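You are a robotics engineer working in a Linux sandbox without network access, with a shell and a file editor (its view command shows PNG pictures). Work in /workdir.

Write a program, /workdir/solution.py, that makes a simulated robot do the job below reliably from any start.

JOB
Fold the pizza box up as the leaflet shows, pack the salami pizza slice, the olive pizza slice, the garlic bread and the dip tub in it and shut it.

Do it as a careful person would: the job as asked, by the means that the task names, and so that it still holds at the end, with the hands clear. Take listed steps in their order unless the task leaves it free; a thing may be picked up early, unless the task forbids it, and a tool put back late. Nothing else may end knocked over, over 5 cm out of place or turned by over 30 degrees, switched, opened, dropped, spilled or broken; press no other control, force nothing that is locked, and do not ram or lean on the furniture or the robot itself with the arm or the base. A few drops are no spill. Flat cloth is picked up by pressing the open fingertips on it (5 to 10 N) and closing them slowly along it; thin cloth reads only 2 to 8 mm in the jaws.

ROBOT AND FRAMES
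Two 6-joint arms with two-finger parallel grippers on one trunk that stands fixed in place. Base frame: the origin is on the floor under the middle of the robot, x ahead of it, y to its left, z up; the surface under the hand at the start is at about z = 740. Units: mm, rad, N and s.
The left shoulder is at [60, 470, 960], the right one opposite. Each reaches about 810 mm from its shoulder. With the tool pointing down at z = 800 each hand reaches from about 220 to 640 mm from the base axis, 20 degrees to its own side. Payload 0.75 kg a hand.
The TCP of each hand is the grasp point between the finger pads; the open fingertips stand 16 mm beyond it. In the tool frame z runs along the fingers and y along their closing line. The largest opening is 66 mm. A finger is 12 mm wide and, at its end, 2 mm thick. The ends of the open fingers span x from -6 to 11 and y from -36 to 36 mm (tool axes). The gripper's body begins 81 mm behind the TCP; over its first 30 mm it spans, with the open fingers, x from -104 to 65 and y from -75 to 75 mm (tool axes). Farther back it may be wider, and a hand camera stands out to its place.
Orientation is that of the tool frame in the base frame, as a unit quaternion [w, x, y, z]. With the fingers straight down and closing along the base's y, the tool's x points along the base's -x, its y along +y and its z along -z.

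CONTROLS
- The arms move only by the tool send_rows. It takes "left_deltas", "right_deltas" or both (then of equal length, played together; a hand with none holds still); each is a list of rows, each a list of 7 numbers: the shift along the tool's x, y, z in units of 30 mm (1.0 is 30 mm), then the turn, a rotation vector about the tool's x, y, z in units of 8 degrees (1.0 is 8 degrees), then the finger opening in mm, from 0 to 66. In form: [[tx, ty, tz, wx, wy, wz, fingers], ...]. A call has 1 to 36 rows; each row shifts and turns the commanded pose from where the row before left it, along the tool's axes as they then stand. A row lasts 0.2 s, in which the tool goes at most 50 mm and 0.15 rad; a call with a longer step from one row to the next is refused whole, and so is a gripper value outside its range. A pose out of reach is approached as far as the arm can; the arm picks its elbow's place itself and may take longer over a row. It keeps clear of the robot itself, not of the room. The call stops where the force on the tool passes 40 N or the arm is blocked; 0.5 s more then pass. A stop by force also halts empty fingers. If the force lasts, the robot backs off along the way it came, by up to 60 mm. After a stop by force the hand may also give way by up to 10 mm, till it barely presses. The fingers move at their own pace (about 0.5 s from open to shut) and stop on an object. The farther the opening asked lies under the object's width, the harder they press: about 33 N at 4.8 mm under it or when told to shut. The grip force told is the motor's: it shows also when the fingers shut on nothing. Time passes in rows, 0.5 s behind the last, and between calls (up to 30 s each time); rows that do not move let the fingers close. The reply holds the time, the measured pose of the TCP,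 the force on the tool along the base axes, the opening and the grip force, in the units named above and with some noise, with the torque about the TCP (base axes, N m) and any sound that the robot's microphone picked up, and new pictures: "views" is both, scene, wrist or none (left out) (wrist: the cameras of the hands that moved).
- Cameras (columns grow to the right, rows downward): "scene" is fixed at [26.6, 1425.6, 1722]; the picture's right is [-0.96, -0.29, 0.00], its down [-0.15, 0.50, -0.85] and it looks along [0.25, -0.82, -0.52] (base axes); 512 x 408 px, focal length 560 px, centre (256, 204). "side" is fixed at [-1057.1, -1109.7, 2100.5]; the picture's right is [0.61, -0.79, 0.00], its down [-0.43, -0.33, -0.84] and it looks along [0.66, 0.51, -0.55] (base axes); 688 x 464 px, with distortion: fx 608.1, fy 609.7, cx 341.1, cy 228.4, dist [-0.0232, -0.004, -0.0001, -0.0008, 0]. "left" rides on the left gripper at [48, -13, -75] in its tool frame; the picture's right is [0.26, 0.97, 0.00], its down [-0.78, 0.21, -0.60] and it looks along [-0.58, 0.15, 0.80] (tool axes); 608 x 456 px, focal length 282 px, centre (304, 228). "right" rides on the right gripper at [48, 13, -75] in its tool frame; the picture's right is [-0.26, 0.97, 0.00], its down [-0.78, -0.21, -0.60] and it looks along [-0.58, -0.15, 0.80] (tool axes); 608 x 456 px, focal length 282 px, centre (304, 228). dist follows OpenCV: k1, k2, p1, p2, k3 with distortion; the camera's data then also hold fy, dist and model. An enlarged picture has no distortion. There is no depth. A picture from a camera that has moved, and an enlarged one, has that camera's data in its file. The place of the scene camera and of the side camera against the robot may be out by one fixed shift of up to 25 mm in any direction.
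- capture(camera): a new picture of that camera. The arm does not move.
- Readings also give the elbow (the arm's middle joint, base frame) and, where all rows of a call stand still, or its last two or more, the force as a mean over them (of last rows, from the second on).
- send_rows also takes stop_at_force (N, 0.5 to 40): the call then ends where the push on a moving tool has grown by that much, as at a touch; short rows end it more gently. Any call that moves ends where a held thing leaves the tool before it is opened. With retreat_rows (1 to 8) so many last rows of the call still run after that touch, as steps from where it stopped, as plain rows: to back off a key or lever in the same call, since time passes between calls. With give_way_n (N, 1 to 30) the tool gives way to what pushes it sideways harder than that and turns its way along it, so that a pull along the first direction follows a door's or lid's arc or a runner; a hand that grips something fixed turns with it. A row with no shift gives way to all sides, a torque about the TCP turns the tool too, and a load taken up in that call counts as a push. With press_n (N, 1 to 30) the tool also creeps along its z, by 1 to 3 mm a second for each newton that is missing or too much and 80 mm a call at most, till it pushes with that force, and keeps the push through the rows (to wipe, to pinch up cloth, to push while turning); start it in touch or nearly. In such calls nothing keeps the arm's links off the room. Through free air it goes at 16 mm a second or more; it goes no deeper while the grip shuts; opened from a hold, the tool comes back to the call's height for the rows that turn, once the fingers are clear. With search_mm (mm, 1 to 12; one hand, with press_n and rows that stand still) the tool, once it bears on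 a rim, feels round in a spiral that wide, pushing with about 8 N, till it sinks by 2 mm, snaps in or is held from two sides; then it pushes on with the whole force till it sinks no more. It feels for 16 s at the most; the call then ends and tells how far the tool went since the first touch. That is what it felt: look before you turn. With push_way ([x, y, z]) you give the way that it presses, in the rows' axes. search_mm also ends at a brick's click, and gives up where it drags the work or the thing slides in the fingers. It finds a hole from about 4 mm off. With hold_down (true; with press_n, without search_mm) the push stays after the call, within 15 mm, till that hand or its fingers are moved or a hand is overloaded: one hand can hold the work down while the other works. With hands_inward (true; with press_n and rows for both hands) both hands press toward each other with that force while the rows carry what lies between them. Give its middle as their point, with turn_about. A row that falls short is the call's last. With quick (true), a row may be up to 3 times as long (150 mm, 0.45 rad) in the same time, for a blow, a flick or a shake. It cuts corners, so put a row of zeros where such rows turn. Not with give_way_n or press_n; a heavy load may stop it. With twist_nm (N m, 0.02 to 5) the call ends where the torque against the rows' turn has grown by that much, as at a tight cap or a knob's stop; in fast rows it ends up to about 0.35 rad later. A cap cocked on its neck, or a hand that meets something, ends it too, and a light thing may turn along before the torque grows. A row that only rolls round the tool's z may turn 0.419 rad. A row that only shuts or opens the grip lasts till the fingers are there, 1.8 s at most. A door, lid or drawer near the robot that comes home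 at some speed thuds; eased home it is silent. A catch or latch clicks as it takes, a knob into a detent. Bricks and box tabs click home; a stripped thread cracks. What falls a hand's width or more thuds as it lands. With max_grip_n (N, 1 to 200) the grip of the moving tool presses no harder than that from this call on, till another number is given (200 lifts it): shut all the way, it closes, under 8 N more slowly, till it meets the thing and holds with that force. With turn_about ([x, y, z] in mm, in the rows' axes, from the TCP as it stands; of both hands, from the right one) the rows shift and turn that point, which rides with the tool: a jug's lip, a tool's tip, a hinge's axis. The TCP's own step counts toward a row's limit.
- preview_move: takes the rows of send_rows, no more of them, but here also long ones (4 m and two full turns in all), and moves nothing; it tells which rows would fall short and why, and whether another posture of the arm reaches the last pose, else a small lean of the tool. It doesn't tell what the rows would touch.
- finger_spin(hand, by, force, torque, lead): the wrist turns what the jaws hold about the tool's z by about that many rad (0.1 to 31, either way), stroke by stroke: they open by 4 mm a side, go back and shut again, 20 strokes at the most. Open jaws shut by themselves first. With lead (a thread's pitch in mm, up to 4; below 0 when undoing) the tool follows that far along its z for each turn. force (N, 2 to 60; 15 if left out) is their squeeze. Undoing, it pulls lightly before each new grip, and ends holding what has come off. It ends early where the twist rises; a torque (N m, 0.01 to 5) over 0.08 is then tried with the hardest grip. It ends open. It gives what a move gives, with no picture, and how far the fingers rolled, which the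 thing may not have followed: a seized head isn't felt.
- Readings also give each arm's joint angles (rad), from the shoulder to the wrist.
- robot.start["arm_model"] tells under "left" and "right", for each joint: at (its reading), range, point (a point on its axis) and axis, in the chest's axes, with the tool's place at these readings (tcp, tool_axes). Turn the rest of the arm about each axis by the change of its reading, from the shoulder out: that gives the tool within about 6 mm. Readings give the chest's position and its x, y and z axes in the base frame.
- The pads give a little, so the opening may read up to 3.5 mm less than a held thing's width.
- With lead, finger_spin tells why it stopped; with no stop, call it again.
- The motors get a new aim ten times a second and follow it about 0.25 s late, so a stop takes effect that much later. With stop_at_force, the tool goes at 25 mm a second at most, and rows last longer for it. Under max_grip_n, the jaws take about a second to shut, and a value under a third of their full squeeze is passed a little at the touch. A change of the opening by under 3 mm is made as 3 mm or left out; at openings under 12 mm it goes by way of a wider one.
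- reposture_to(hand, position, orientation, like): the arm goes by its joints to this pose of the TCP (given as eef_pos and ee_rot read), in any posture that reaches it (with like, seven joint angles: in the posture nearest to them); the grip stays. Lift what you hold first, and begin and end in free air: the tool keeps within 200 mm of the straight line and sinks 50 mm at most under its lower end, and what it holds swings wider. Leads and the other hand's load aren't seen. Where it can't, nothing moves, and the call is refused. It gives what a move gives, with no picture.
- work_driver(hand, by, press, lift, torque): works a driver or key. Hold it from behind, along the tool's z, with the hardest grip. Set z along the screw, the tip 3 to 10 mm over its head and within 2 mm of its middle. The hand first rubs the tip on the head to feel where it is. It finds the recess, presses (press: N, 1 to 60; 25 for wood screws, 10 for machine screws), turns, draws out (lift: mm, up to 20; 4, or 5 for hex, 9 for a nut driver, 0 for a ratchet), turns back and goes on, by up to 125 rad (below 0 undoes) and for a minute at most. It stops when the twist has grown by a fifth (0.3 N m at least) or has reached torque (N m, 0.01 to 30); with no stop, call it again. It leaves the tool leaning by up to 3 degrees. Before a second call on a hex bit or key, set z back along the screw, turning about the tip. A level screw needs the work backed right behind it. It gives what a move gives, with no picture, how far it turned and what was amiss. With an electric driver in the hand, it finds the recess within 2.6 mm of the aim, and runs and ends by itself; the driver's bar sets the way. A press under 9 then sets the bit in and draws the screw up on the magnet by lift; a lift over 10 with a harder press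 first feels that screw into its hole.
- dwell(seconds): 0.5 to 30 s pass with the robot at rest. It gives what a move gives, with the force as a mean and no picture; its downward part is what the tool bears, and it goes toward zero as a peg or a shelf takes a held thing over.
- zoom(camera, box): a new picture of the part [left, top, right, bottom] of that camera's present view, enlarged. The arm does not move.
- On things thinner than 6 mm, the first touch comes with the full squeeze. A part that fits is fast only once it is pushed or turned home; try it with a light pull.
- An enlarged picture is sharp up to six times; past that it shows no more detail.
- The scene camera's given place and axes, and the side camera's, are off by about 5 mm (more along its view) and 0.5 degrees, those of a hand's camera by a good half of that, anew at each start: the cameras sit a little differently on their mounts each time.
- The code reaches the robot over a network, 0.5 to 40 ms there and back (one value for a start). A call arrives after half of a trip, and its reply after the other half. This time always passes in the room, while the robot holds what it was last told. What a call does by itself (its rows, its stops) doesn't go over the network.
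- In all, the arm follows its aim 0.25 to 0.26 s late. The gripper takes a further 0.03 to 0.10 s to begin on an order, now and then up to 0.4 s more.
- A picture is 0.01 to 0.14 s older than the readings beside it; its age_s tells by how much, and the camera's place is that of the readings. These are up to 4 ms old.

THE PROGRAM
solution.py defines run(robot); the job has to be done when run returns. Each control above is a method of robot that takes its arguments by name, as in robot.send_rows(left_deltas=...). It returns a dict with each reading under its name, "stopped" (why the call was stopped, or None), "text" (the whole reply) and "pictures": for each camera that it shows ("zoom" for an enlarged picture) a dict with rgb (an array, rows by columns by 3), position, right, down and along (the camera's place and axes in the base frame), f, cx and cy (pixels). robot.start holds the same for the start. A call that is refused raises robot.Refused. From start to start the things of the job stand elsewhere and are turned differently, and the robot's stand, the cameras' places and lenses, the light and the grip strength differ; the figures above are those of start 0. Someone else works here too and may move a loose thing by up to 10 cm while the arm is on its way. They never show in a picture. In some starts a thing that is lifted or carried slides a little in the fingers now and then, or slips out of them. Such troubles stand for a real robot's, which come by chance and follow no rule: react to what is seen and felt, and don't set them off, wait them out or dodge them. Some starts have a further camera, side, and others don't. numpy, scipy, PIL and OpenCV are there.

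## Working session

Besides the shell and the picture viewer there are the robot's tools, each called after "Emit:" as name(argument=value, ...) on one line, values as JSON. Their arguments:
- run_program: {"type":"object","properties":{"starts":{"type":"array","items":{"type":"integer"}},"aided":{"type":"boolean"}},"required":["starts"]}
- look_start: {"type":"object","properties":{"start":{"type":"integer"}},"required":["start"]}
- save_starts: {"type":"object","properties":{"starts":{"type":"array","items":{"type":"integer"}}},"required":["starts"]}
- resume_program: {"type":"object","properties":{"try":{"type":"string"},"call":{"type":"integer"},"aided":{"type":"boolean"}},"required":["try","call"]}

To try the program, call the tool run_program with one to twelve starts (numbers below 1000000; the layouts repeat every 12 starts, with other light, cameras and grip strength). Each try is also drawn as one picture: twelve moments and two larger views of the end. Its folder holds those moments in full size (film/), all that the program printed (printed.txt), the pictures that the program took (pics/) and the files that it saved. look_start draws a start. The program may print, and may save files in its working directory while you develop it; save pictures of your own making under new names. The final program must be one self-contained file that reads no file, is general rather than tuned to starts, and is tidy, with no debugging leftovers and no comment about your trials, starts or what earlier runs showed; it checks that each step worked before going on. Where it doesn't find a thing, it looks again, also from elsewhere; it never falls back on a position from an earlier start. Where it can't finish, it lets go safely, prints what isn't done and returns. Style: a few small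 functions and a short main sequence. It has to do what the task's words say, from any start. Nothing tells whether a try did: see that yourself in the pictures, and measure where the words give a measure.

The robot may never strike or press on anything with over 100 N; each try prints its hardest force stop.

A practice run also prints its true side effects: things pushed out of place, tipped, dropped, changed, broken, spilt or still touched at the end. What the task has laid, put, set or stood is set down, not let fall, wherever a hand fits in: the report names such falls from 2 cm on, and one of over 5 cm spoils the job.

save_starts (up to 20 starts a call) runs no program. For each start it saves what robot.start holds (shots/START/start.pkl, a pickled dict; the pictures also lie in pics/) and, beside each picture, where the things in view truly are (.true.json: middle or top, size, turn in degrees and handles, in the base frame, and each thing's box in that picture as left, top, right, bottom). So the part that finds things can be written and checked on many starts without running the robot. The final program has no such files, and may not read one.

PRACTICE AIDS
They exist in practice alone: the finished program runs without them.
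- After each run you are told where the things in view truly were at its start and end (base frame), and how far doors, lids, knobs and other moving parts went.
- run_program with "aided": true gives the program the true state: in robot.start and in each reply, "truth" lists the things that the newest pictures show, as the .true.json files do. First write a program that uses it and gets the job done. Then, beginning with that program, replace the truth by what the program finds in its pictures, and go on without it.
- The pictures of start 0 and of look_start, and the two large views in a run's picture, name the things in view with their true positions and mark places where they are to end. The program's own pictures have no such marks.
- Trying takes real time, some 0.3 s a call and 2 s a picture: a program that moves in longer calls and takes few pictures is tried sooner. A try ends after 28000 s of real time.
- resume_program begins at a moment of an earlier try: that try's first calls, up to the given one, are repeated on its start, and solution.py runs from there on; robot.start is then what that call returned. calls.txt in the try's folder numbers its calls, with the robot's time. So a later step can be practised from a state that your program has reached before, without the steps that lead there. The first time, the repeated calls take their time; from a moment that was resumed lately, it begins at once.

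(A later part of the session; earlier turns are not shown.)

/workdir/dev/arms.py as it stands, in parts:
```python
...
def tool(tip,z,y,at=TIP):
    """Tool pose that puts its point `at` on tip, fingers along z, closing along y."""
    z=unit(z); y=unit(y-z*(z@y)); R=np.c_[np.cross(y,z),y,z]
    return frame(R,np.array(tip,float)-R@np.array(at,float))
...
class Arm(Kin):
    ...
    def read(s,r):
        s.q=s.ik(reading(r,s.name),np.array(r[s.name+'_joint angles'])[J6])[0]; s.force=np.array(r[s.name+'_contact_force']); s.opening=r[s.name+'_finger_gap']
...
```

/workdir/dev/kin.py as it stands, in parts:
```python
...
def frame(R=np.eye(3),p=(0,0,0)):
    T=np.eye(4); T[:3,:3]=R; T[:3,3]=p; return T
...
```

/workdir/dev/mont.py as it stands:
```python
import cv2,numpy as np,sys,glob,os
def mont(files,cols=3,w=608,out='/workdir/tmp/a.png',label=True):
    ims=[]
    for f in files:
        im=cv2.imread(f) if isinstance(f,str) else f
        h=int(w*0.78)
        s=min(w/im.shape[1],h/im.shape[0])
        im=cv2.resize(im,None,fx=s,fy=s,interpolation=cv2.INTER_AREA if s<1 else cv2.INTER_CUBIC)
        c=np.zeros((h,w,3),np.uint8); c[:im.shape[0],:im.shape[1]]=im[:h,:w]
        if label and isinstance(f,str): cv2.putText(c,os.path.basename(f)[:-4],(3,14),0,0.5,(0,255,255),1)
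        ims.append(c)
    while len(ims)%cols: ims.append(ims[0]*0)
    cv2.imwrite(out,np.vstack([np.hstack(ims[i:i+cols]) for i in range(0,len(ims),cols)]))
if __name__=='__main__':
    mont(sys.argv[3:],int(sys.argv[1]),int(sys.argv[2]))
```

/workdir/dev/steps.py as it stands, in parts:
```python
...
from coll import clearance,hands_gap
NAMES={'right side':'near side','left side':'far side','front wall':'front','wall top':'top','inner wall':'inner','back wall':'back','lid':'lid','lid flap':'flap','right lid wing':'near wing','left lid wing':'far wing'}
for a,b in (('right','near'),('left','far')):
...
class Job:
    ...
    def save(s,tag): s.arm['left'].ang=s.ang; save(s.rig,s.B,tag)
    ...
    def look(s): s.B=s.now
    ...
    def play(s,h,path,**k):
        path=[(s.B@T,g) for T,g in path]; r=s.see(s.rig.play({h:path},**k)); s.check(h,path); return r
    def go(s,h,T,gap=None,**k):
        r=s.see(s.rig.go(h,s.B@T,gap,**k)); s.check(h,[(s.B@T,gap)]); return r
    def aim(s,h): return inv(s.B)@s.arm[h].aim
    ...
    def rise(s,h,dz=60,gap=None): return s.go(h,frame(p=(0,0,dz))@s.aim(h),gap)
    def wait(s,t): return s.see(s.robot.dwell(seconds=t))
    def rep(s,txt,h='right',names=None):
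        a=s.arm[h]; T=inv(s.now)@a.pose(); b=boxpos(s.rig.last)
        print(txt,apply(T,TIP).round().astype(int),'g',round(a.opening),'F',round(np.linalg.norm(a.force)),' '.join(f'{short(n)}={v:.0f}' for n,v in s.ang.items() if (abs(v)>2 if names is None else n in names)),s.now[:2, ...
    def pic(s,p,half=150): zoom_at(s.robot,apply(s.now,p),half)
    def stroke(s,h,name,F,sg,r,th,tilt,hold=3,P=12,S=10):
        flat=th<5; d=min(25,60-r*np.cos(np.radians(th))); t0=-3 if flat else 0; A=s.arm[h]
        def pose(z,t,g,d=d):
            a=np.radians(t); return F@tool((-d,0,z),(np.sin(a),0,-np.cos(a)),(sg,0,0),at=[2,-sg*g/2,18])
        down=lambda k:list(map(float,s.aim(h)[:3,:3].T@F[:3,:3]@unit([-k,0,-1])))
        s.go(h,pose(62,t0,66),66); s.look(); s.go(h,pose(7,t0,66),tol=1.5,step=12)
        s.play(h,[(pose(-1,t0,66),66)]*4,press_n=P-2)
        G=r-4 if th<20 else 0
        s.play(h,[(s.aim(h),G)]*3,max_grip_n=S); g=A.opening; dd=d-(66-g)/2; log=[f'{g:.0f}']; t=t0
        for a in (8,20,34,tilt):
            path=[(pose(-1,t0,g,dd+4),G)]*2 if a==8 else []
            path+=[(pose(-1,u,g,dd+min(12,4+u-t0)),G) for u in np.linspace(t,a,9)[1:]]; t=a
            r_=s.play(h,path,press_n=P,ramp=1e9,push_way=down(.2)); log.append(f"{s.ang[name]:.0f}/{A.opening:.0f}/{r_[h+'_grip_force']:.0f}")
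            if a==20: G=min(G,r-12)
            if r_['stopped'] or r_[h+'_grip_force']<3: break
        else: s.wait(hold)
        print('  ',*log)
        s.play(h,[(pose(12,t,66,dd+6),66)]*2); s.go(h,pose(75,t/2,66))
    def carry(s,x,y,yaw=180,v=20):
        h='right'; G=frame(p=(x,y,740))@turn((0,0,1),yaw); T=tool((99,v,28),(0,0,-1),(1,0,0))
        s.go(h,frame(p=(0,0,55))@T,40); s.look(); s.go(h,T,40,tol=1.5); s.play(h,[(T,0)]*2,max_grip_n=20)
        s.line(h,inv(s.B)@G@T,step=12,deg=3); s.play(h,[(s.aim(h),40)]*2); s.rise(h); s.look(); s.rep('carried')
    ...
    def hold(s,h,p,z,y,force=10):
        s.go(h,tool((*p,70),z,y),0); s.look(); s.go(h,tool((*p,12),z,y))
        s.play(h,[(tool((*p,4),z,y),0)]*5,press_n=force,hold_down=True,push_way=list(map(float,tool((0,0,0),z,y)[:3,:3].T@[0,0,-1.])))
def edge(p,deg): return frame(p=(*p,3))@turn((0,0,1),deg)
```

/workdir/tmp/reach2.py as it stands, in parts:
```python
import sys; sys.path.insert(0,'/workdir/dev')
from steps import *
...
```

Emit:
resume_program(try="035_start11", call=287, aided=true)

```text
start 11: the program ran to its end; ended at 1086 s after 66 calls; force stops 0; side effects: none; picture: runs/036_start11/film.png
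truly, at the start (base frame, mm): pizza box middle [463.0, -104.0, 741.0], turned 176.0 degrees; salami pizza slice middle [687.0, 292.0, 762.0], turned -165.0 degrees; pizza box inside top [463.0, -106.0, 743.0], turned 176.0 degrees; olive pizza slice middle [599.0, 254.0, 762.0], turned 10.0 degrees; garlic bread middle [508.0, 243.0, 761.0], turned 108.0 degrees; dip tub middle [431.0, 227.0, 763.0], turned 102.0 degrees; pizza board middle [569.0, 257.0, 746.0], turned 102.0 degrees; pizza box right side middle [342.0, -97.0, 741.0], turned to 0.0 degrees (shut 90.0, open 0.0); pizza box right front ear middle [350.0, 30.0, 741.0], turned to -0.0 degrees (shut 90.0, open 0.0); pizza box right back ear middle [335.0, -222.0, 741.0], turned to 0.0 degrees (shut 90.0, open 0.0); pizza box front wall middle [470.0, 21.0, 741.0], turned to -0.0 degrees (shut 90.0, open 0.0); pizza box wall top middle [472.0, 49.0, 741.0], turned to 0.0 degrees (shut 90.0, open 0.0); pizza box inner wall middle [474.0, 75.0, 741.0], turned to 0.0 degrees (shut 90.0, open 0.0); pizza box back wall middle [455.0, -230.0, 741.0], turned to -0.0 degrees (shut 90.0, open 0.0); pizza box right lid wing middle [336.0, -346.0, 741.0], turned to 0.0 degrees (shut 90.0, open 0.0); pizza box left side middle [583.0, -112.0, 741.0], turned to 0.0 degrees (shut 90.0, open 0.0)
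truly, at the end (base frame, mm): pizza box middle [363.0, -191.0, 742.0], turned 180.0 degrees; salami pizza slice middle [687.0, 292.0, 762.0], turned -165.0 degrees; pizza box inside top [363.0, -193.0, 743.0], turned 180.0 degrees; olive pizza slice middle [599.0, 254.0, 762.0], turned 10.0 degrees; garlic bread middle [508.0, 243.0, 761.0], turned 108.0 degrees; dip tub middle [431.0, 227.0, 763.0], turned 102.0 degrees; pizza box inner wall middle [364.0, -11.0, 741.0], turned to 0.0 degrees (shut 90.0, open 0.0); pizza box wall top middle [364.0, -38.0, 742.0], turned to -0.0 degrees (shut 90.0, open 0.0); pizza box front wall middle [363.0, -65.0, 742.0], turned to -0.0 degrees (shut 90.0, open 0.0); pizza box right front ear middle [293.0, -90.0, 769.0], turned to 85.8 degrees (shut 90.0, open 0.0); pizza box left front ear middle [435.0, -90.0, 770.0], turned to 85.0 degrees (shut 90.0, open 0.0); pizza box right back ear middle [290.0, -290.0, 768.0], turned to 87.1 degrees (shut 90.0, open 0.0); pizza box lid middle [362.0, -437.0, 741.0], turned to -0.0 degrees (shut 90.0, open 0.0); pizza box right lid wing middle [251.0, -440.0, 742.0], turned to 0.1 degrees (shut 90.0, open 0.0); pizza box back wall middle [362.0, -317.0, 741.0], turned to 0.0 degrees (shut 90.0, open 0.0); pizza box left back ear middle [436.0, -291.0, 769.0], turned to 86.0 degrees (shut 90.0, open 0.0)
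truly, parts that move: pizza box right side turns from 90 (shut) to 0 (open) degrees: 0 at the start, 0 to 90.4 on the way, 83.2 at the end; pizza box right front ear turns from 90 (shut) to 0 (open) degrees: -0 at the start, -0.9 to 149 on the way, 85.8 at the end; pizza box right back ear turns from 90 (shut) to 0 (open) degrees: 0 at the start, -1 to 151 on the way, 87.1 at the end; pizza box front wall turns from 90 (shut) to 0 (open) degrees: -0 at the start, -1.5 to 1.5 on the way, -0 at the end; pizza box wall top turns from 90 (shut) to 0 (open) degrees: 0 at the start, -0.2 to 0.5 on the way, -0 at the end; pizza box inner wall turns from 90 (shut) to 0 (open) degrees: 0 at the start, -0.1 to 0.9 on the way, 0 at the end; pizza box back wall turns from 90 (shut) to 0 (open) degrees: -0 at the start, -2.6 to 0.3 on the way, 0 at the end; pizza box right lid wing turns from 90 (shut) to 0 (open) degrees: 0 at the start, 0 to 0.2 on the way, 0.1 at the end
carried [99 18 88] g 40 F 9 ns=83 fs=78 [ 357 -181] 180 
  pinch [-96  -2   9] g 2 F 19 ns=83 fs=90 [ 361 -181] 180 
  top [-94  -5   9] g 2 F 7 ns=83 fs=136 fbe=-2 ffe=-2 [ 356 -182] 179 
far side [-95  -1  65] g 36 F 8 ns=83 fs=80 [ 359 -182] 181 
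hold [ -64 -188    1] g 0 F 21 ns=83 fs=80 [ 361 -186] 180 
  pinch [ 97 135  24] g 2 F 11 ns=89 fs=80 [ 362 -187] 180 
  ear 90 [58 96 24] g 2 F 8 ns=90 nbe=90 fs=80 [ 362 -187] 180 
  ear 152 [79 62 24] g 2 F 15 ns=89 nbe=151 fs=80 [ 363 -188] 180 
ear [59 97 83] g 24 F 9 ns=83 nbe=87 fs=80 [ 362 -188] 180 
  pinch [  97 -136   25] g 2 F 12 ns=89 nbe=87 fs=80 [ 361 -187] 179 
  ear 90 [  61 -100   23] g 2 F 17 ns=90 nbe=87 nfe=89 fs=80 [ 360 -187] 179 
  ear 152 [ 80 -69  24] g 2 F 21 ns=87 nbe=87 nfe=148 fs=80 [ 362 -188] 179 
ear [  62 -100   80] g 24 F 8 ns=83 nbe=87 nfe=86 fs=80 [ 363 -189] 180 
hold [  31 -189    4] g 0 F 23 ns=83 nbe=87 nfe=86 fs=80 [ 365 -190] 180 
  pinch [-96 136  23] g 2 F 15 ns=83 nbe=87 nfe=86 fs=89 [ 366 -191] 180 
  ear 90 [-57  97  25] g 2 F 13 ns=83 nbe=87 nfe=86 fs=90 fbe=90 [ 366 -192] 180 
  ear 152 [-76  65  24] g 2 F 16 ns=83 nbe=87 nfe=86 fs=88 fbe=149 [ 366 -192] 180 
ear [-57  98  82] g 24 F 8 ns=83 nbe=87 nfe=86 fs=81 fbe=86 [ 367 -192] 180 
  pinch [ -96 -135   22] g 2 F 26 ns=83 nbe=87 nfe=86 fs=89 fbe=86 [ 367 -192] 180 TILT1
  ear 90 [-59 -98  22] g 2 F 23 ns=83 nbe=87 nfe=86 fs=92 fbe=86 ffe=91 [ 367 -193] 180 
  ear 152 [-78 -69  25] g 3 F 17 ns=83 nbe=87 nfe=86 fs=86 fbe=86 ffe=147 [ 365 -194] 180 
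ear [-57 -97  75] g 24 F 8 ns=83 nbe=87 nfe=86 fs=81 fbe=86 ffe=85 [ 365 -195] 179 
== saved a at call 350
```

```bash
cd /workdir
ls runs/036_start11/pics; python3 dev/mont.py 1 700 runs/036_start11/pics/*zoom*.png
```

```text
412_scene.json
412_scene.png
413_zoom.json
413_zoom.png
```

View /workdir/tmp/a.png

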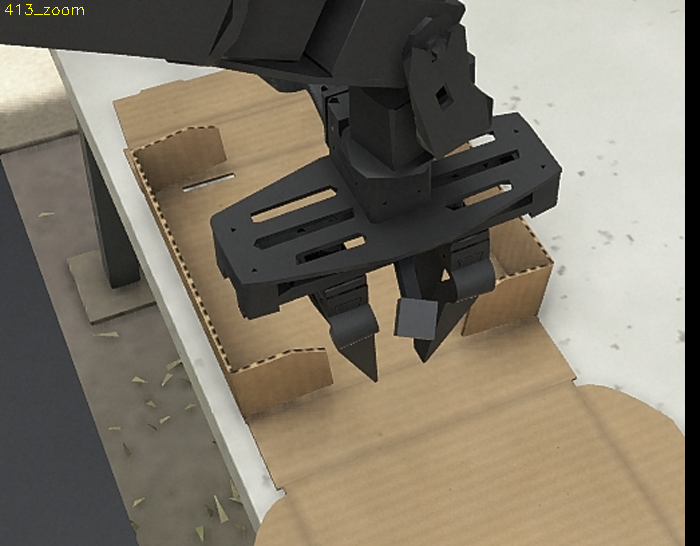

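```bash
cd /workdir; cat > solution.py <<'E'
import sys,time; sys.path.insert(0,'/workdir/dev')
from steps import *
FR=['front','top','inner']
def run(robot):
    s=J=Job(robot,'036_start11/a.pkl'); J.look()
    s.go('left',tool((0,-330,160),(0,.3,-1),(0,-1,0)))
    s.go('right',tool((0,-150,100),(0,0,-1),(0,-1,0)),66)
    for i in range(4):
        th=s.ang['top']+s.ang['inner']
        if th>28: break
        s.stroke('right','inner',edge((0,-156.4),-90),1,47.6,th,36); s.rep('flick',names=FR)
    s.carry(385,-75)
    s.hold('right',(0,0),(0,-.8,-1),(0,-1,0),14); s.rep('hold'); s.save('a')
E
```

```text
(no output)
```

Emit:
resume_program(try="036_start11", call=350, aided=true)

```text
start 11: the program ran to its end; ended at 1184 s after 46 calls; force stops 0; side effects: pizza box is still touched; picture: runs/037_start11/film.png
truly, at the start (base frame, mm): pizza box middle [463.0, -104.0, 741.0], turned 176.0 degrees; salami pizza slice middle [687.0, 292.0, 762.0], turned -165.0 degrees; pizza box inside top [463.0, -106.0, 743.0], turned 176.0 degrees; olive pizza slice middle [599.0, 254.0, 762.0], turned 10.0 degrees; garlic bread middle [508.0, 243.0, 761.0], turned 108.0 degrees; dip tub middle [431.0, 227.0, 763.0], turned 102.0 degrees; pizza board middle [569.0, 257.0, 746.0], turned 102.0 degrees; pizza box right side middle [342.0, -97.0, 741.0], turned to 0.0 degrees (shut 90.0, open 0.0); pizza box right front ear middle [350.0, 30.0, 741.0], turned to -0.0 degrees (shut 90.0, open 0.0); pizza box right back ear middle [335.0, -222.0, 741.0], turned to 0.0 degrees (shut 90.0, open 0.0); pizza box front wall middle [470.0, 21.0, 741.0], turned to -0.0 degrees (shut 90.0, open 0.0); pizza box wall top middle [472.0, 49.0, 741.0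], turned to 0.0 degrees (shut 90.0, open 0.0); pizza box inner wall middle [474.0, 75.0, 741.0], turned to 0.0 degrees (shut 90.0, open 0.0); pizza box back wall middle [455.0, -230.0, 741.0], turned to -0.0 degrees (shut 90.0, open 0.0); pizza box right lid wing middle [336.0, -346.0, 741.0], turned to 0.0 degrees (shut 90.0, open 0.0); pizza box left side middle [583.0, -112.0, 741.0], turned to 0.0 degrees (shut 90.0, open 0.0)
truly, at the end (base frame, mm): pizza box middle [387.0, -74.0, 741.0], turned 180.0 degrees; salami pizza slice middle [687.0, 292.0, 762.0], turned -165.0 degrees; pizza box inside top [387.0, -76.0, 743.0], turned 180.0 degrees; olive pizza slice middle [599.0, 254.0, 762.0], turned 10.0 degrees; garlic bread middle [508.0, 243.0, 761.0], turned 108.0 degrees; dip tub middle [431.0, 227.0, 763.0], turned 102.0 degrees; pizza box left side middle [488.0, -75.0, 765.0], turned to 80.4 degrees (shut 90.0, open 0.0); pizza box right side middle [288.0, -73.0, 765.0], turned to 83.3 degrees (shut 90.0, open 0.0); pizza box left back ear middle [460.0, -175.0, 770.0], turned to 85.2 degrees (shut 90.0, open 0.0); pizza box back wall middle [386.0, -200.0, 741.0], turned to 0.1 degrees (shut 90.0, open 0.0); pizza box right back ear middle [314.0, -174.0, 768.0], turned to 86.3 degrees (shut 90.0, open 0.0); pizza box left front ear middle [460.0, 26.0, 770.0], turned to 84.4 degrees (shut 90.0, open 0.0); pizza box right front ear middle [317.0, 27.0, 769.0], turned to 85.2 degrees (shut 90.0, open 0.0); pizza box front wall middle [388.0, 52.0, 742.0], turned to 0.2 degrees (shut 90.0, open 0.0); pizza box wall top middle [388.0, 79.0, 742.0], turned to 6.5 degrees (shut 90.0, open 0.0); pizza box inner wall middle [388.0, 103.0, 754.0], turned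 to 21.8 degrees (shut 90.0, open 0.0)
truly, parts that move: pizza box right side turns from 90 (shut) to 0 (open) degrees: 0 at the start, 0 to 90.4 on the way, 83.3 at the end; pizza box right front ear turns from 90 (shut) to 0 (open) degrees: -0 at the start, -0.7 to 149 on the way, 85.2 at the end; pizza box right back ear turns from 90 (shut) to 0 (open) degrees: 0 at the start, -0.9 to 151 on the way, 86.3 at the end; pizza box front wall turns from 90 (shut) to 0 (open) degrees: -0 at the start, -1.5 to 1.5 on the way, 0.2 at the end; pizza box wall top turns from 90 (shut) to 0 (open) degrees: 0 at the start, -0.2 to 22.2 on the way, 6.5 at the end; pizza box inner wall turns from 90 (shut) to 0 (open) degrees: 0 at the start, 0 to 45.1 on the way, 21.8 at the end; pizza box back wall turns from 90 (shut) to 0 (open) degrees: -0 at the start, -1.8 to 0.3 on the way, 0.1 at the end; pizza box right lid wing turns from 90 (shut) to 0 (open) degrees: 0 at the start, 0 to 0.2 on the way, 0.1 at the end
   56 7/55/10 14/54/9 17/48/10 21/48/10
flick [   1 -183   62] g 66 F 10 front=-0 top=6 inner=6 [ 362 -203] 180 
   60 13/60/10 18/48/6 30/47/9 33/47/8
flick [   2 -186   64] g 66 F 11 front=-0 top=6 inner=14 [ 363 -217] 180 
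   58 22/57/10 29/48/6 41/44/8 45/44/10
flick [   2 -185   63] g 66 F 7 front=-0 top=6 inner=22 [ 361 -233] 179 
carried [101  20  82] g 40 F 8 ns=83 nbe=86 nfe=85 fs=80 fbe=85 top=6 inner=22 ffe=84 [385 -78] 180 
hold [-3  0  6] g 0 F 26 ns=83 nbe=86 nfe=85 fs=80 fbe=85 top=6 inner=22 ffe=84 [387 -74] 180 
== saved a at call 396
```

```bash
cd /workdir; cat > solution.py <<'E'
import sys,time; sys.path.insert(0,'/workdir/dev')
from steps import *
FR=['front','top','inner','near side','far side','near front ear','far front ear']
def run(robot):
    s=J=Job(robot,'037_start11/a.pkl'); J.look(); h='left'; F=edge((0,-101.7),-90)@frame(p=(0,0,-1.5)); sg=1
    def pose(x,z,t,g):
        a=np.radians(t); return F@tool((x,0,z),(-np.sin(a),0,-np.cos(a)),(sg,0,0),at=[2,-sg*g/2,18])
    W=np.array([(112,60,35,0),(112,12,35,0),(80,20,35,0),(60,50,35,10),(17,73,35,45),(-13,66,35,48),(-30.5,51.5,31,41),(-30,32.5,18,33),(-18.5,20.5,10,20),(-9,15,0,12)],float)
    s.go(h,pose(*W[0]),0); s.go(h,pose(*W[1]),0,tol=2)
    for a,b in zip(W[1:],W[2:]):
        n=int(np.linalg.norm((b-a)[:2])/7)+2
        r=s.play(h,[(pose(*w),w[3]) for w in np.linspace(a,b,n+1)[1:]]); s.rep(str(b),h,FR)
        if r['stopped']: break
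        if b[1] in (51.5,20.5): s.pic((0,-100,30),130)
    s.play(h,[(s.aim(h),0)]*3,max_grip_n=200); s.rep('shut',h,FR); s.save('a'); s.wait(3)
    s.play(h,[(s.aim(h),30)]*3); s.rise(h); s.rep('free',h,FR); s.pic((0,-100,30),130)
E
```

```text
(no output)
```

Emit:
resume_program(try="037_start11", call=396, aided=true)

```text
start 11: the program ran to its end; ended at 1209 s after 20 calls; force stops 0; side effects: pizza box is still touched; picture: runs/038_start11/film.png
truly, at the start (base frame, mm): pizza box middle [463.0, -104.0, 741.0], turned 176.0 degrees; salami pizza slice middle [687.0, 292.0, 762.0], turned -165.0 degrees; pizza box inside top [463.0, -106.0, 743.0], turned 176.0 degrees; olive pizza slice middle [599.0, 254.0, 762.0], turned 10.0 degrees; garlic bread middle [508.0, 243.0, 761.0], turned 108.0 degrees; dip tub middle [431.0, 227.0, 763.0], turned 102.0 degrees; pizza board middle [569.0, 257.0, 746.0], turned 102.0 degrees; pizza box right side middle [342.0, -97.0, 741.0], turned to 0.0 degrees (shut 90.0, open 0.0); pizza box right front ear middle [350.0, 30.0, 741.0], turned to -0.0 degrees (shut 90.0, open 0.0); pizza box right back ear middle [335.0, -222.0, 741.0], turned to 0.0 degrees (shut 90.0, open 0.0); pizza box front wall middle [470.0, 21.0, 741.0], turned to -0.0 degrees (shut 90.0, open 0.0); pizza box wall top middle [472.0, 49.0, 741.0], turned to 0.0 degrees (shut 90.0, open 0.0); pizza box inner wall middle [474.0, 75.0, 741.0], turned to 0.0 degrees (shut 90.0, open 0.0); pizza box back wall middle [455.0, -230.0, 741.0], turned to -0.0 degrees (shut 90.0, open 0.0); pizza box right lid wing middle [336.0, -346.0, 741.0], turned to 0.0 degrees (shut 90.0, open 0.0); pizza box left side middle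 [583.0, -112.0, 741.0], turned to 0.0 degrees (shut 90.0, open 0.0)
truly, at the end (base frame, mm): pizza box middle [391.0, -76.0, 741.0], turned 178.0 degrees; salami pizza slice middle [687.0, 292.0, 762.0], turned -165.0 degrees; pizza box inside top [391.0, -77.0, 743.0], turned 178.0 degrees; olive pizza slice middle [599.0, 254.0, 762.0], turned 10.0 degrees; garlic bread middle [508.0, 243.0, 761.0], turned 108.0 degrees; dip tub middle [431.0, 227.0, 763.0], turned 102.0 degrees; pizza box right front ear middle [323.0, 27.0, 769.0], turned to 85.2 degrees (shut 90.0, open 0.0); pizza box front wall middle [394.0, 50.0, 742.0], turned to 0.8 degrees (shut 90.0, open 0.0); pizza box left side middle [491.0, -79.0, 765.0], turned to 80.4 degrees (shut 90.0, open 0.0); pizza box left front ear middle [466.0, 23.0, 770.0], turned to 84.4 degrees (shut 90.0, open 0.0); pizza box wall top middle [395.0, 77.0, 743.0], turned to 7.1 degrees (shut 90.0, open 0.0); pizza box right side middle [291.0, -73.0, 765.0], turned to 83.3 degrees (shut 90.0, open 0.0); pizza box inner wall middle [396.0, 101.0, 755.0], turned to 22.0 degrees (shut 90.0, open 0.0); pizza box left back ear middle [462.0, -178.0, 770.0], turned to 85.2 degrees (shut 90.0, open 0.0); pizza box back wall middle [387.0, -201.0, 741.0], turned to 0.1 degrees (shut 90.0, open 0.0); pizza box right back ear middle [315.0, -173.0, 768.0], turned to 86.3 degrees (shut 90.0, open 0.0)
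truly, parts that move: pizza box right side turns from 90 (shut) to 0 (open) degrees: 0 at the start, 0 to 89.5 on the way, 83.3 at the end; pizza box right front ear turns from 90 (shut) to 0 (open) degrees: -0 at the start, -0 to 85.8 on the way, 85.2 at the end; pizza box right back ear turns from 90 (shut) to 0 (open) degrees: 0 at the start, 0 to 87.1 on the way, 86.3 at the end; pizza box front wall turns from 90 (shut) to 0 (open) degrees: -0 at the start, -0.2 to 0.8 on the way, 0.8 at the end; pizza box wall top turns from 90 (shut) to 0 (open) degrees: 0 at the start, 0 to 22.2 on the way, 7.1 at the end; pizza box inner wall turns from 90 (shut) to 0 (open) degrees: 0 at the start, 0 to 45.1 on the way, 22 at the end; pizza box back wall turns from 90 (shut) to 0 (open) degrees: -0 at the start, -0.1 to 0.1 on the way, 0.1 at the end; pizza box right lid wing turns from 90 (shut) to 0 (open) degrees: 0 at the start, 0 to 0 on the way, 0 at the end
[80. 20. 35.  0.] [  -4 -196   23] g 0 F 34 ns=83 nfe=85 front=-0 fs=80 top=7 inner=28 ffe=84 [390 -76] 179 
[60. 50. 35. 10.] [   5 -170   49] g 10 F 8 ns=83 nfe=85 front=1 fs=80 top=7 inner=22 ffe=84 [390 -77] 178 
[17. 73. 35. 45.] [   4 -142   62] g 45 F 14 ns=83 nfe=85 front=1 fs=80 top=7 inner=22 ffe=84 [391 -77] 178 
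[-13.  66.  35.  48.] [   1 -113   55] g 48 F 15 ns=83 nfe=85 front=1 fs=80 top=7 inner=22 ffe=84 [391 -76] 178 
[-30.5  51.5  31.   41. ] [  2 -92  43] g 41 F 15 ns=83 nfe=85 front=1 fs=80 top=7 inner=22 ffe=84 [391 -76] 178 
[-30.   32.5  18.   33. ] [  2 -91  29] g 32 F 17 ns=83 nfe=85 front=1 fs=80 top=7 inner=22 ffe=84 [391 -76] 178 
[-18.5  20.5  10.   20. ] [  2 -97  21] g 20 F 19 ns=83 nfe=85 front=1 fs=80 top=7 inner=22 ffe=84 [391 -76] 178 
[-9. 15.  0. 12.] [   2 -102   17] g 11 F 21 ns=83 nfe=85 front=1 fs=80 top=7 inner=22 ffe=84 [391 -76] 178 
shut [   2 -101   17] g 0 F 11 ns=83 nfe=85 front=1 fs=80 top=7 inner=22 ffe=84 [391 -76] 178 
== saved a at call 411
free [   3 -103   72] g 30 F 8 ns=83 nfe=85 front=1 fs=80 top=7 inner=22 ffe=84 [391 -76] 178
```

```bash
cd /workdir; sed -i 's/(112,12,35,0),(80,20,35,0),(60,50,35,10),(17,73,35,45),(-13,66,35,48)/(112,8,35,0),(93,9,35,0),(88,24,35,0),(76,42,35,0),(53,63,35,20),(18,76,35,45),(-13,66,35,48)/' solution.py
```

```text
(no output)
```

Emit:
resume_program(try="037_start11", call=396, aided=true)

```text
start 11: the program ran to its end; ended at 1215 s after 22 calls; force stops 0; side effects: pizza box is still touched; pizza box inner is still touched; picture: runs/039_start11/film.png
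truly, at the start (base frame, mm): pizza box middle [463.0, -104.0, 741.0], turned 176.0 degrees; salami pizza slice middle [687.0, 292.0, 762.0], turned -165.0 degrees; pizza box inside top [463.0, -106.0, 743.0], turned 176.0 degrees; olive pizza slice middle [599.0, 254.0, 762.0], turned 10.0 degrees; garlic bread middle [508.0, 243.0, 761.0], turned 108.0 degrees; dip tub middle [431.0, 227.0, 763.0], turned 102.0 degrees; pizza board middle [569.0, 257.0, 746.0], turned 102.0 degrees; pizza box right side middle [342.0, -97.0, 741.0], turned to 0.0 degrees (shut 90.0, open 0.0); pizza box right front ear middle [350.0, 30.0, 741.0], turned to -0.0 degrees (shut 90.0, open 0.0); pizza box right back ear middle [335.0, -222.0, 741.0], turned to 0.0 degrees (shut 90.0, open 0.0); pizza box front wall middle [470.0, 21.0, 741.0], turned to -0.0 degrees (shut 90.0, open 0.0); pizza box wall top middle [472.0, 49.0, 741.0], turned to 0.0 degrees (shut 90.0, open 0.0); pizza box inner wall middle [474.0, 75.0, 741.0], turned to 0.0 degrees (shut 90.0, open 0.0); pizza box back wall middle [455.0, -230.0, 741.0], turned to -0.0 degrees (shut 90.0, open 0.0); pizza box right lid wing middle [336.0, -346.0, 741.0], turned to 0.0 degrees (shut 90.0, open 0.0); pizza box left side middle [583.0, -112.0, 741.0], turned to 0.0 degrees (shut 90.0, open 0.0)
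truly, at the end (base frame, mm): pizza box middle [388.0, -73.0, 741.0], turned 180.0 degrees; salami pizza slice middle [687.0, 292.0, 762.0], turned -165.0 degrees; pizza box inside top [388.0, -75.0, 743.0], turned 180.0 degrees; olive pizza slice middle [599.0, 254.0, 762.0], turned 10.0 degrees; garlic bread middle [508.0, 243.0, 761.0], turned 108.0 degrees; dip tub middle [431.0, 227.0, 763.0], turned 102.0 degrees; pizza box inner wall middle [389.0, 20.0, 807.0], turned to 60.6 degrees (shut 90.0, open 0.0); pizza box wall top middle [389.0, 40.0, 792.0], turned to 12.0 degrees (shut 90.0, open 0.0); pizza box front wall middle [389.0, 34.0, 765.0], turned to 76.1 degrees (shut 90.0, open 0.0); pizza box right front ear middle [319.0, 27.0, 769.0], turned to 87.2 degrees (shut 90.0, open 0.0); pizza box left front ear middle [461.0, 26.0, 770.0], turned to 86.6 degrees (shut 90.0, open 0.0); pizza box left side middle [489.0, -74.0, 765.0], turned to 80.8 degrees (shut 90.0, open 0.0); pizza box right side middle [289.0, -73.0, 765.0], turned to 83.3 degrees (shut 90.0, open 0.0); pizza box left back ear middle [461.0, -174.0, 769.0], turned to 85.2 degrees (shut 90.0, open 0.0); pizza box back wall middle [387.0, -199.0, 741.0], turned to 0.1 degrees (shut 90.0, open 0.0); pizza box right back ear middle [315.0, -173.0, 768.0], turned to 86.3 degrees (shut 90.0, open 0.0)
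truly, parts that move: pizza box right side turns from 90 (shut) to 0 (open) degrees: 0 at the start, 0 to 84.9 on the way, 83.3 at the end; pizza box right front ear turns from 90 (shut) to 0 (open) degrees: -0 at the start, -0 to 120.9 on the way, 87.2 at the end; pizza box right back ear turns from 90 (shut) to 0 (open) degrees: 0 at the start, 0 to 86.3 on the way, 86.3 at the end; pizza box front wall turns from 90 (shut) to 0 (open) degrees: -0 at the start, -0.1 to 93.3 on the way, 76.1 at the end; pizza box wall top turns from 90 (shut) to 0 (open) degrees: 0 at the start, 0 to 22.5 on the way, 12 at the end; pizza box inner wall turns from 90 (shut) to 0 (open) degrees: 0 at the start, 0 to 87.4 on the way, 60.6 at the end; pizza box back wall turns from 90 (shut) to 0 (open) degrees: -0 at the start, -0 to 0.1 on the way, 0.1 at the end; pizza box right lid wing turns from 90 (shut) to 0 (open) degrees: 0 at the start, 0 to 0 on the way, 0 at the end
[93.  9. 35.  0.] [  -3 -198   10] g 0 F 19 ns=83 nfe=85 front=-0 fs=80 top=6 inner=22 ffe=84 [387 -74] 180 
[88. 24. 35.  0.] [  -3 -192   24] g 0 F 8 ns=83 nfe=85 front=4 fs=80 top=11 inner=28 ffe=84 [387 -74] 180 
[76. 42. 35.  0.] [  -4 -180   41] g 0 F 10 ns=83 nfe=85 front=11 fs=80 top=15 inner=35 ffe=84 [387 -74] 180 
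[53. 63. 35. 20.] [  -3 -168   55] g 19 F 11 ns=83 nfe=85 front=26 fs=80 top=19 inner=39 ffe=84 [388 -74] 180 
[18. 76. 35. 45.] [  -3 -141   65] g 44 F 16 ns=83 nfe=85 front=53 fs=80 top=19 inner=40 ffe=84 [388 -74] 180 
[-13.  66.  35.  48.] [  -4 -108   58] g 48 F 15 ns=83 nfe=86 front=72 fs=80 top=22 inner=50 ffe=85 [388 -73] 180 
[-30.5  51.5  31.   41. ] [ -5 -87  49] g 42 F 17 ns=83 nfe=92 front=91 fs=80 top=21 inner=56 ffe=93 [388 -73] 180 
[-30.   32.5  18.   33. ] [ -8 -88  45] g 34 F 34 ns=82 nfe=121 front=93 fs=80 top=22 inner=68 ffe=108 [388 -73] 180 
[-18.5  20.5  10.   20. ] [ -9 -88  47] g 32 F 36 ns=82 nfe=117 front=93 fs=80 top=17 inner=76 ffe=107 [388 -74] 180 
[-9. 15.  0. 12.] [-10 -88  50] g 30 F 36 ns=82 nfe=114 front=93 fs=81 top=16 inner=80 ffe=107 [388 -74] 180 
shut [-10 -89  48] g 30 F 31 ns=84 nfe=112 front=92 fs=83 top=15 inner=85 ffe=105 [388 -74] 180 
== saved a at call 413
   >> ["left hand out of reach, approached as far as the arm can: row 1 (row 1: the arm can't take that pose from this posture; short by 0.0 mm and 0.07 rad)"]
free [  -2 -101   75] g 30 F 18 ns=83 nfe=87 front=76 fs=81 top=12 inner=61 ffe=87 [388 -73] 180
```

```bash
cd /workdir; sed -i 's/(-13,66,35,48),(-30.5,51.5,31,41),(-30,32.5,18,33),(-18.5,20.5,10,20),(-9,15,0,12)/(-11,66,35,50),(-20,56,30,48),(-23,46,25,42),(-23,34,20,35),(-17,21,10,24),(-9,15,0,12)/; s/if b\[1\] in (51.5,20.5)/if b[1] in (34,)/' solution.py
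```

```text
(no output)
```

Emit:
resume_program(try="037_start11", call=396, aided=true)

```text
start 11: the program ran to its end; ended at 1213 s after 21 calls; force stops 0; side effects: pizza box is still touched; picture: runs/040_start11/film.png
truly, at the start (base frame, mm): pizza box middle [463.0, -104.0, 741.0], turned 176.0 degrees; salami pizza slice middle [687.0, 292.0, 762.0], turned -165.0 degrees; pizza box inside top [463.0, -106.0, 743.0], turned 176.0 degrees; olive pizza slice middle [599.0, 254.0, 762.0], turned 10.0 degrees; garlic bread middle [508.0, 243.0, 761.0], turned 108.0 degrees; dip tub middle [431.0, 227.0, 763.0], turned 102.0 degrees; pizza board middle [569.0, 257.0, 746.0], turned 102.0 degrees; pizza box right side middle [342.0, -97.0, 741.0], turned to 0.0 degrees (shut 90.0, open 0.0); pizza box right front ear middle [350.0, 30.0, 741.0], turned to -0.0 degrees (shut 90.0, open 0.0); pizza box right back ear middle [335.0, -222.0, 741.0], turned to 0.0 degrees (shut 90.0, open 0.0); pizza box front wall middle [470.0, 21.0, 741.0], turned to -0.0 degrees (shut 90.0, open 0.0); pizza box wall top middle [472.0, 49.0, 741.0], turned to 0.0 degrees (shut 90.0, open 0.0); pizza box inner wall middle [474.0, 75.0, 741.0], turned to 0.0 degrees (shut 90.0, open 0.0); pizza box back wall middle [455.0, -230.0, 741.0], turned to -0.0 degrees (shut 90.0, open 0.0); pizza box right lid wing middle [336.0, -346.0, 741.0], turned to 0.0 degrees (shut 90.0, open 0.0); pizza box left side middle [583.0, -112.0, 741.0], turned to 0.0 degrees (shut 90.0, open 0.0)
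truly, at the end (base frame, mm): pizza box middle [388.0, -73.0, 741.0], turned 180.0 degrees; salami pizza slice middle [687.0, 292.0, 762.0], turned -165.0 degrees; pizza box inside top [388.0, -75.0, 743.0], turned 180.0 degrees; olive pizza slice middle [599.0, 254.0, 762.0], turned 10.0 degrees; garlic bread middle [508.0, 243.0, 761.0], turned 108.0 degrees; dip tub middle [431.0, 227.0, 763.0], turned 102.0 degrees; pizza box inner wall middle [389.0, 44.0, 801.0], turned to 72.9 degrees (shut 90.0, open 0.0); pizza box wall top middle [389.0, 60.0, 782.0], turned to 12.6 degrees (shut 90.0, open 0.0); pizza box front wall middle [389.0, 43.0, 760.0], turned to 51.8 degrees (shut 90.0, open 0.0); pizza box right front ear middle [318.0, 27.0, 769.0], turned to 86.0 degrees (shut 90.0, open 0.0); pizza box left front ear middle [460.0, 27.0, 770.0], turned to 85.2 degrees (shut 90.0, open 0.0); pizza box left side middle [488.0, -74.0, 765.0], turned to 80.8 degrees (shut 90.0, open 0.0); pizza box right side middle [289.0, -73.0, 765.0], turned to 83.3 degrees (shut 90.0, open 0.0); pizza box left back ear middle [461.0, -174.0, 769.0], turned to 85.2 degrees (shut 90.0, open 0.0); pizza box back wall middle [387.0, -199.0, 741.0], turned to 0.1 degrees (shut 90.0, open 0.0); pizza box right back ear middle [315.0, -173.0, 768.0], turned to 86.3 degrees (shut 90.0, open 0.0)
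truly, parts that move: pizza box right side turns from 90 (shut) to 0 (open) degrees: 0 at the start, 0 to 86.4 on the way, 83.3 at the end; pizza box right front ear turns from 90 (shut) to 0 (open) degrees: -0 at the start, -0 to 91.3 on the way, 86 at the end; pizza box right back ear turns from 90 (shut) to 0 (open) degrees: 0 at the start, 0 to 86.3 on the way, 86.3 at the end; pizza box front wall turns from 90 (shut) to 0 (open) degrees: -0 at the start, -0.1 to 90.6 on the way, 51.8 at the end; pizza box wall top turns from 90 (shut) to 0 (open) degrees: 0 at the start, 0 to 26.4 on the way, 12.6 at the end; pizza box inner wall turns from 90 (shut) to 0 (open) degrees: 0 at the start, 0 to 125.8 on the way, 72.9 at the end; pizza box back wall turns from 90 (shut) to 0 (open) degrees: -0 at the start, -0 to 0.1 on the way, 0.1 at the end; pizza box right lid wing turns from 90 (shut) to 0 (open) degrees: 0 at the start, 0 to 0 on the way, 0 at the end
[93.  9. 35.  0.] [  -4 -198   11] g 0 F 20 ns=83 nfe=85 front=-0 fs=80 top=6 inner=22 ffe=84 [387 -74] 180 
[88. 24. 35.  0.] [  -4 -192   25] g 0 F 8 ns=83 nfe=85 front=4 fs=80 top=11 inner=27 ffe=84 [387 -74] 180 
[76. 42. 35.  0.] [  -4 -180   42] g 0 F 10 ns=83 nfe=85 front=12 fs=80 top=15 inner=33 ffe=84 [387 -74] 180 
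[53. 63. 35. 20.] [  -2 -168   56] g 20 F 11 ns=83 nfe=85 front=25 fs=80 top=19 inner=40 ffe=84 [388 -74] 180 
[18. 76. 35. 45.] [  -3 -141   66] g 45 F 15 ns=83 nfe=85 front=51 fs=80 top=20 inner=42 ffe=84 [388 -74] 180 
[-11.  66.  35.  50.] [  -2 -111   58] g 51 F 15 ns=83 nfe=86 front=69 fs=80 top=22 inner=53 ffe=85 [388 -73] 180 
[-20.  56.  30.  48.] [  -3 -102   50] g 48 F 16 ns=83 nfe=86 front=72 fs=80 top=23 inner=66 ffe=86 [388 -73] 180 
[-23.  46.  25.  42.] [ -4 -97  45] g 43 F 17 ns=83 nfe=87 front=75 fs=80 top=23 inner=78 ffe=86 [388 -73] 180 
[-23.  34.  20.  35.] [ -5 -91  41] g 38 F 19 ns=83 nfe=89 front=85 fs=82 top=20 inner=83 ffe=96 [388 -73] 180 
[-17.  21.  10.  24.] [ -7 -93  35] g 26 F 18 ns=84 nfe=91 front=91 fs=84 top=21 inner=108 ffe=91 [388 -73] 180 
[-9. 15.  0. 12.] [ -9 -95  34] g 21 F 25 ns=85 nfe=91 front=91 fs=85 top=26 inner=113 ffe=91 [388 -73] 180 
shut [ -9 -96  34] g 19 F 22 ns=85 nfe=91 front=90 fs=85 top=26 inner=118 ffe=91 [388 -73] 180 
== saved a at call 412
free [  -1 -101   72] g 30 F 7 ns=83 nfe=86 front=52 fs=81 top=13 inner=74 ffe=85 [388 -73] 180
```

```bash
cd /workdir
python3 - <<'E'
s=open('dev/steps.py').read()
s=s.replace("def stroke(s,h,name,F,sg,r,th,tilt,hold=3,P=12,S=10):\n        flat=th<5; d=min(25,60-r*np.cos(np.radians(th)))","def stroke(s,h,name,F,sg,r,th,tilt,hold=3,P=12,S=10,G0=None):\n        flat=th<5; d=min(25,61-r*np.cos(np.radians(th)))")
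s=s.replace("G=r-4 if th<20 else 0","G=G0 or (r-4 if th<20 else 0)").replace("if a==20: G=min(G,r-12)","if a==20 and not G0: G=min(G,r-12)")
open('dev/steps.py','w').write(s)
E
cp solution.py tmp/push.py
cat > solution.py <<'E'
import sys,time; sys.path.insert(0,'/workdir/dev')
from steps import *
FR=['front','top','inner']
def run(robot):
    s=J=Job(robot,'036_start11/a.pkl'); J.look()
    s.go('left',tool((0,-330,160),(0,.3,-1),(0,-1,0)))
    s.go('right',tool((0,-150,100),(0,0,-1),(0,-1,0)),66)
    for i in range(4):
        th=s.ang['top']+s.ang['inner']
        if th>28: break
        s.stroke('right','top',edge((0,-149.6),-90),1,54.4,th,40,G0=52 if th<10 else 50); s.rep('flick',names=FR)
    s.carry(385,-75)
    s.hold('right',(0,0),(0,-.8,-1),(0,-1,0),14); s.rep('hold'); s.save('a')
E
```

```text
(no output)
```

Emit:
resume_program(try="036_start11", call=350, aided=true)

```text
start 11: the program ran to its end; ended at 1195 s after 53 calls; force stops 0; side effects: pizza box is still touched; picture: runs/041_start11/film.png
truly, at the start (base frame, mm): pizza box middle [463.0, -104.0, 741.0], turned 176.0 degrees; salami pizza slice middle [687.0, 292.0, 762.0], turned -165.0 degrees; pizza box inside top [463.0, -106.0, 743.0], turned 176.0 degrees; olive pizza slice middle [599.0, 254.0, 762.0], turned 10.0 degrees; garlic bread middle [508.0, 243.0, 761.0], turned 108.0 degrees; dip tub middle [431.0, 227.0, 763.0], turned 102.0 degrees; pizza board middle [569.0, 257.0, 746.0], turned 102.0 degrees; pizza box right side middle [342.0, -97.0, 741.0], turned to 0.0 degrees (shut 90.0, open 0.0); pizza box right front ear middle [350.0, 30.0, 741.0], turned to -0.0 degrees (shut 90.0, open 0.0); pizza box right back ear middle [335.0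, -222.0, 741.0], turned to 0.0 degrees (shut 90.0, open 0.0); pizza box front wall middle [470.0, 21.0, 741.0], turned to -0.0 degrees (shut 90.0, open 0.0); pizza box wall top middle [472.0, 49.0, 741.0], turned to 0.0 degrees (shut 90.0, open 0.0); pizza box inner wall middle [474.0, 75.0, 741.0], turned to 0.0 degrees (shut 90.0, open 0.0); pizza box back wall middle [455.0, -230.0, 741.0], turned to -0.0 degrees (shut 90.0, open 0.0); pizza box right lid wing middle [336.0, -346.0, 741.0], turned to 0.0 degrees (shut 90.0, open 0.0); pizza box left side middle [583.0, -112.0, 741.0], turned to 0.0 degrees (shut 90.0, open 0.0)
truly, at the end (base frame, mm): pizza box middle [386.0, -73.0, 741.0], turned 180.0 degrees; salami pizza slice middle [687.0, 292.0, 762.0], turned -165.0 degrees; pizza box inside top [386.0, -74.0, 743.0], turned 180.0 degrees; olive pizza slice middle [599.0, 254.0, 762.0], turned 10.0 degrees; garlic bread middle [508.0, 243.0, 761.0], turned 108.0 degrees; dip tub middle [431.0, 227.0, 763.0], turned 102.0 degrees; pizza box left side middle [487.0, -73.0, 765.0], turned to 80.4 degrees (shut 90.0, open 0.0); pizza box right side middle [287.0, -72.0, 765.0], turned to 83.3 degrees (shut 90.0, open 0.0); pizza box left back ear middle [459.0, -173.0, 770.0], turned to 85.7 degrees (shut 90.0, open 0.0); pizza box back wall middle [385.0, -198.0, 741.0], turned to 0.1 degrees (shut 90.0, open 0.0); pizza box right back ear middle [313.0, -172.0, 768.0], turned to 86.8 degrees (shut 90.0, open 0.0); pizza box left front ear middle [459.0, 28.0, 770.0], turned to 84.7 degrees (shut 90.0, open 0.0); pizza box right front ear middle [317.0, 28.0, 769.0], turned to 85.5 degrees (shut 90.0, open 0.0); pizza box front wall middle [387.0, 53.0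, 742.0], turned to 0.3 degrees (shut 90.0, open 0.0); pizza box wall top middle [387.0, 80.0, 743.0], turned to 26.9 degrees (shut 90.0, open 0.0); pizza box inner wall middle [387.0, 104.0, 756.0], turned to 0.2 degrees (shut 90.0, open 0.0)
truly, parts that move: pizza box right side turns from 90 (shut) to 0 (open) degrees: 0 at the start, 0 to 89.6 on the way, 83.3 at the end; pizza box right front ear turns from 90 (shut) to 0 (open) degrees: -0 at the start, -0 to 85.8 on the way, 85.5 at the end; pizza box right back ear turns from 90 (shut) to 0 (open) degrees: 0 at the start, 0 to 87.1 on the way, 86.8 at the end; pizza box front wall turns from 90 (shut) to 0 (open) degrees: -0 at the start, -0.2 to 0.3 on the way, 0.3 at the end; pizza box wall top turns from 90 (shut) to 0 (open) degrees: 0 at the start, 0 to 53 on the way, 26.9 at the end; pizza box inner wall turns from 90 (shut) to 0 (open) degrees: 0 at the start, -1.3 to 14.4 on the way, 0.2 at the end; pizza box back wall turns from 90 (shut) to 0 (open) degrees: -0 at the start, -0.4 to 0.1 on the way, 0.1 at the end; pizza box right lid wing turns from 90 (shut) to 0 (open) degrees: 0 at the start, 0 to 0 on the way, 0 at the end
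   57 8/56/10 15/55/7 30/54/5 36/53/4
flick [   1 -177   66] g 66 F 14 front=-0 top=15 inner=-1 [ 361 -197] 180 
   60 23/59/8 32/54/5 45/53/2
flick [   4 -177   65] g 66 F 12 front=-0 top=18 inner=-1 [ 361 -203] 179 
   57 26/56/10 35/54/7 47/52/3 53/51/4
flick [  -2 -175   61] g 66 F 12 front=-0 top=27 inner=-1 [ 360 -209] 180 
   54 36/53/5 47/51/2
flick [   3 -172   66] g 66 F 8 front=-0 top=27 inner=0 [ 361 -214] 179 
carried [99 22 83] g 40 F 8 ns=83 nbe=87 nfe=86 fs=80 fbe=86 top=27 ffe=85 [384 -76] 180 
hold [-3 -2  6] g 0 F 22 ns=83 nbe=87 nfe=86 fs=80 fbe=86 top=27 ffe=85 [386 -73] 180 
== saved a at call 403
```

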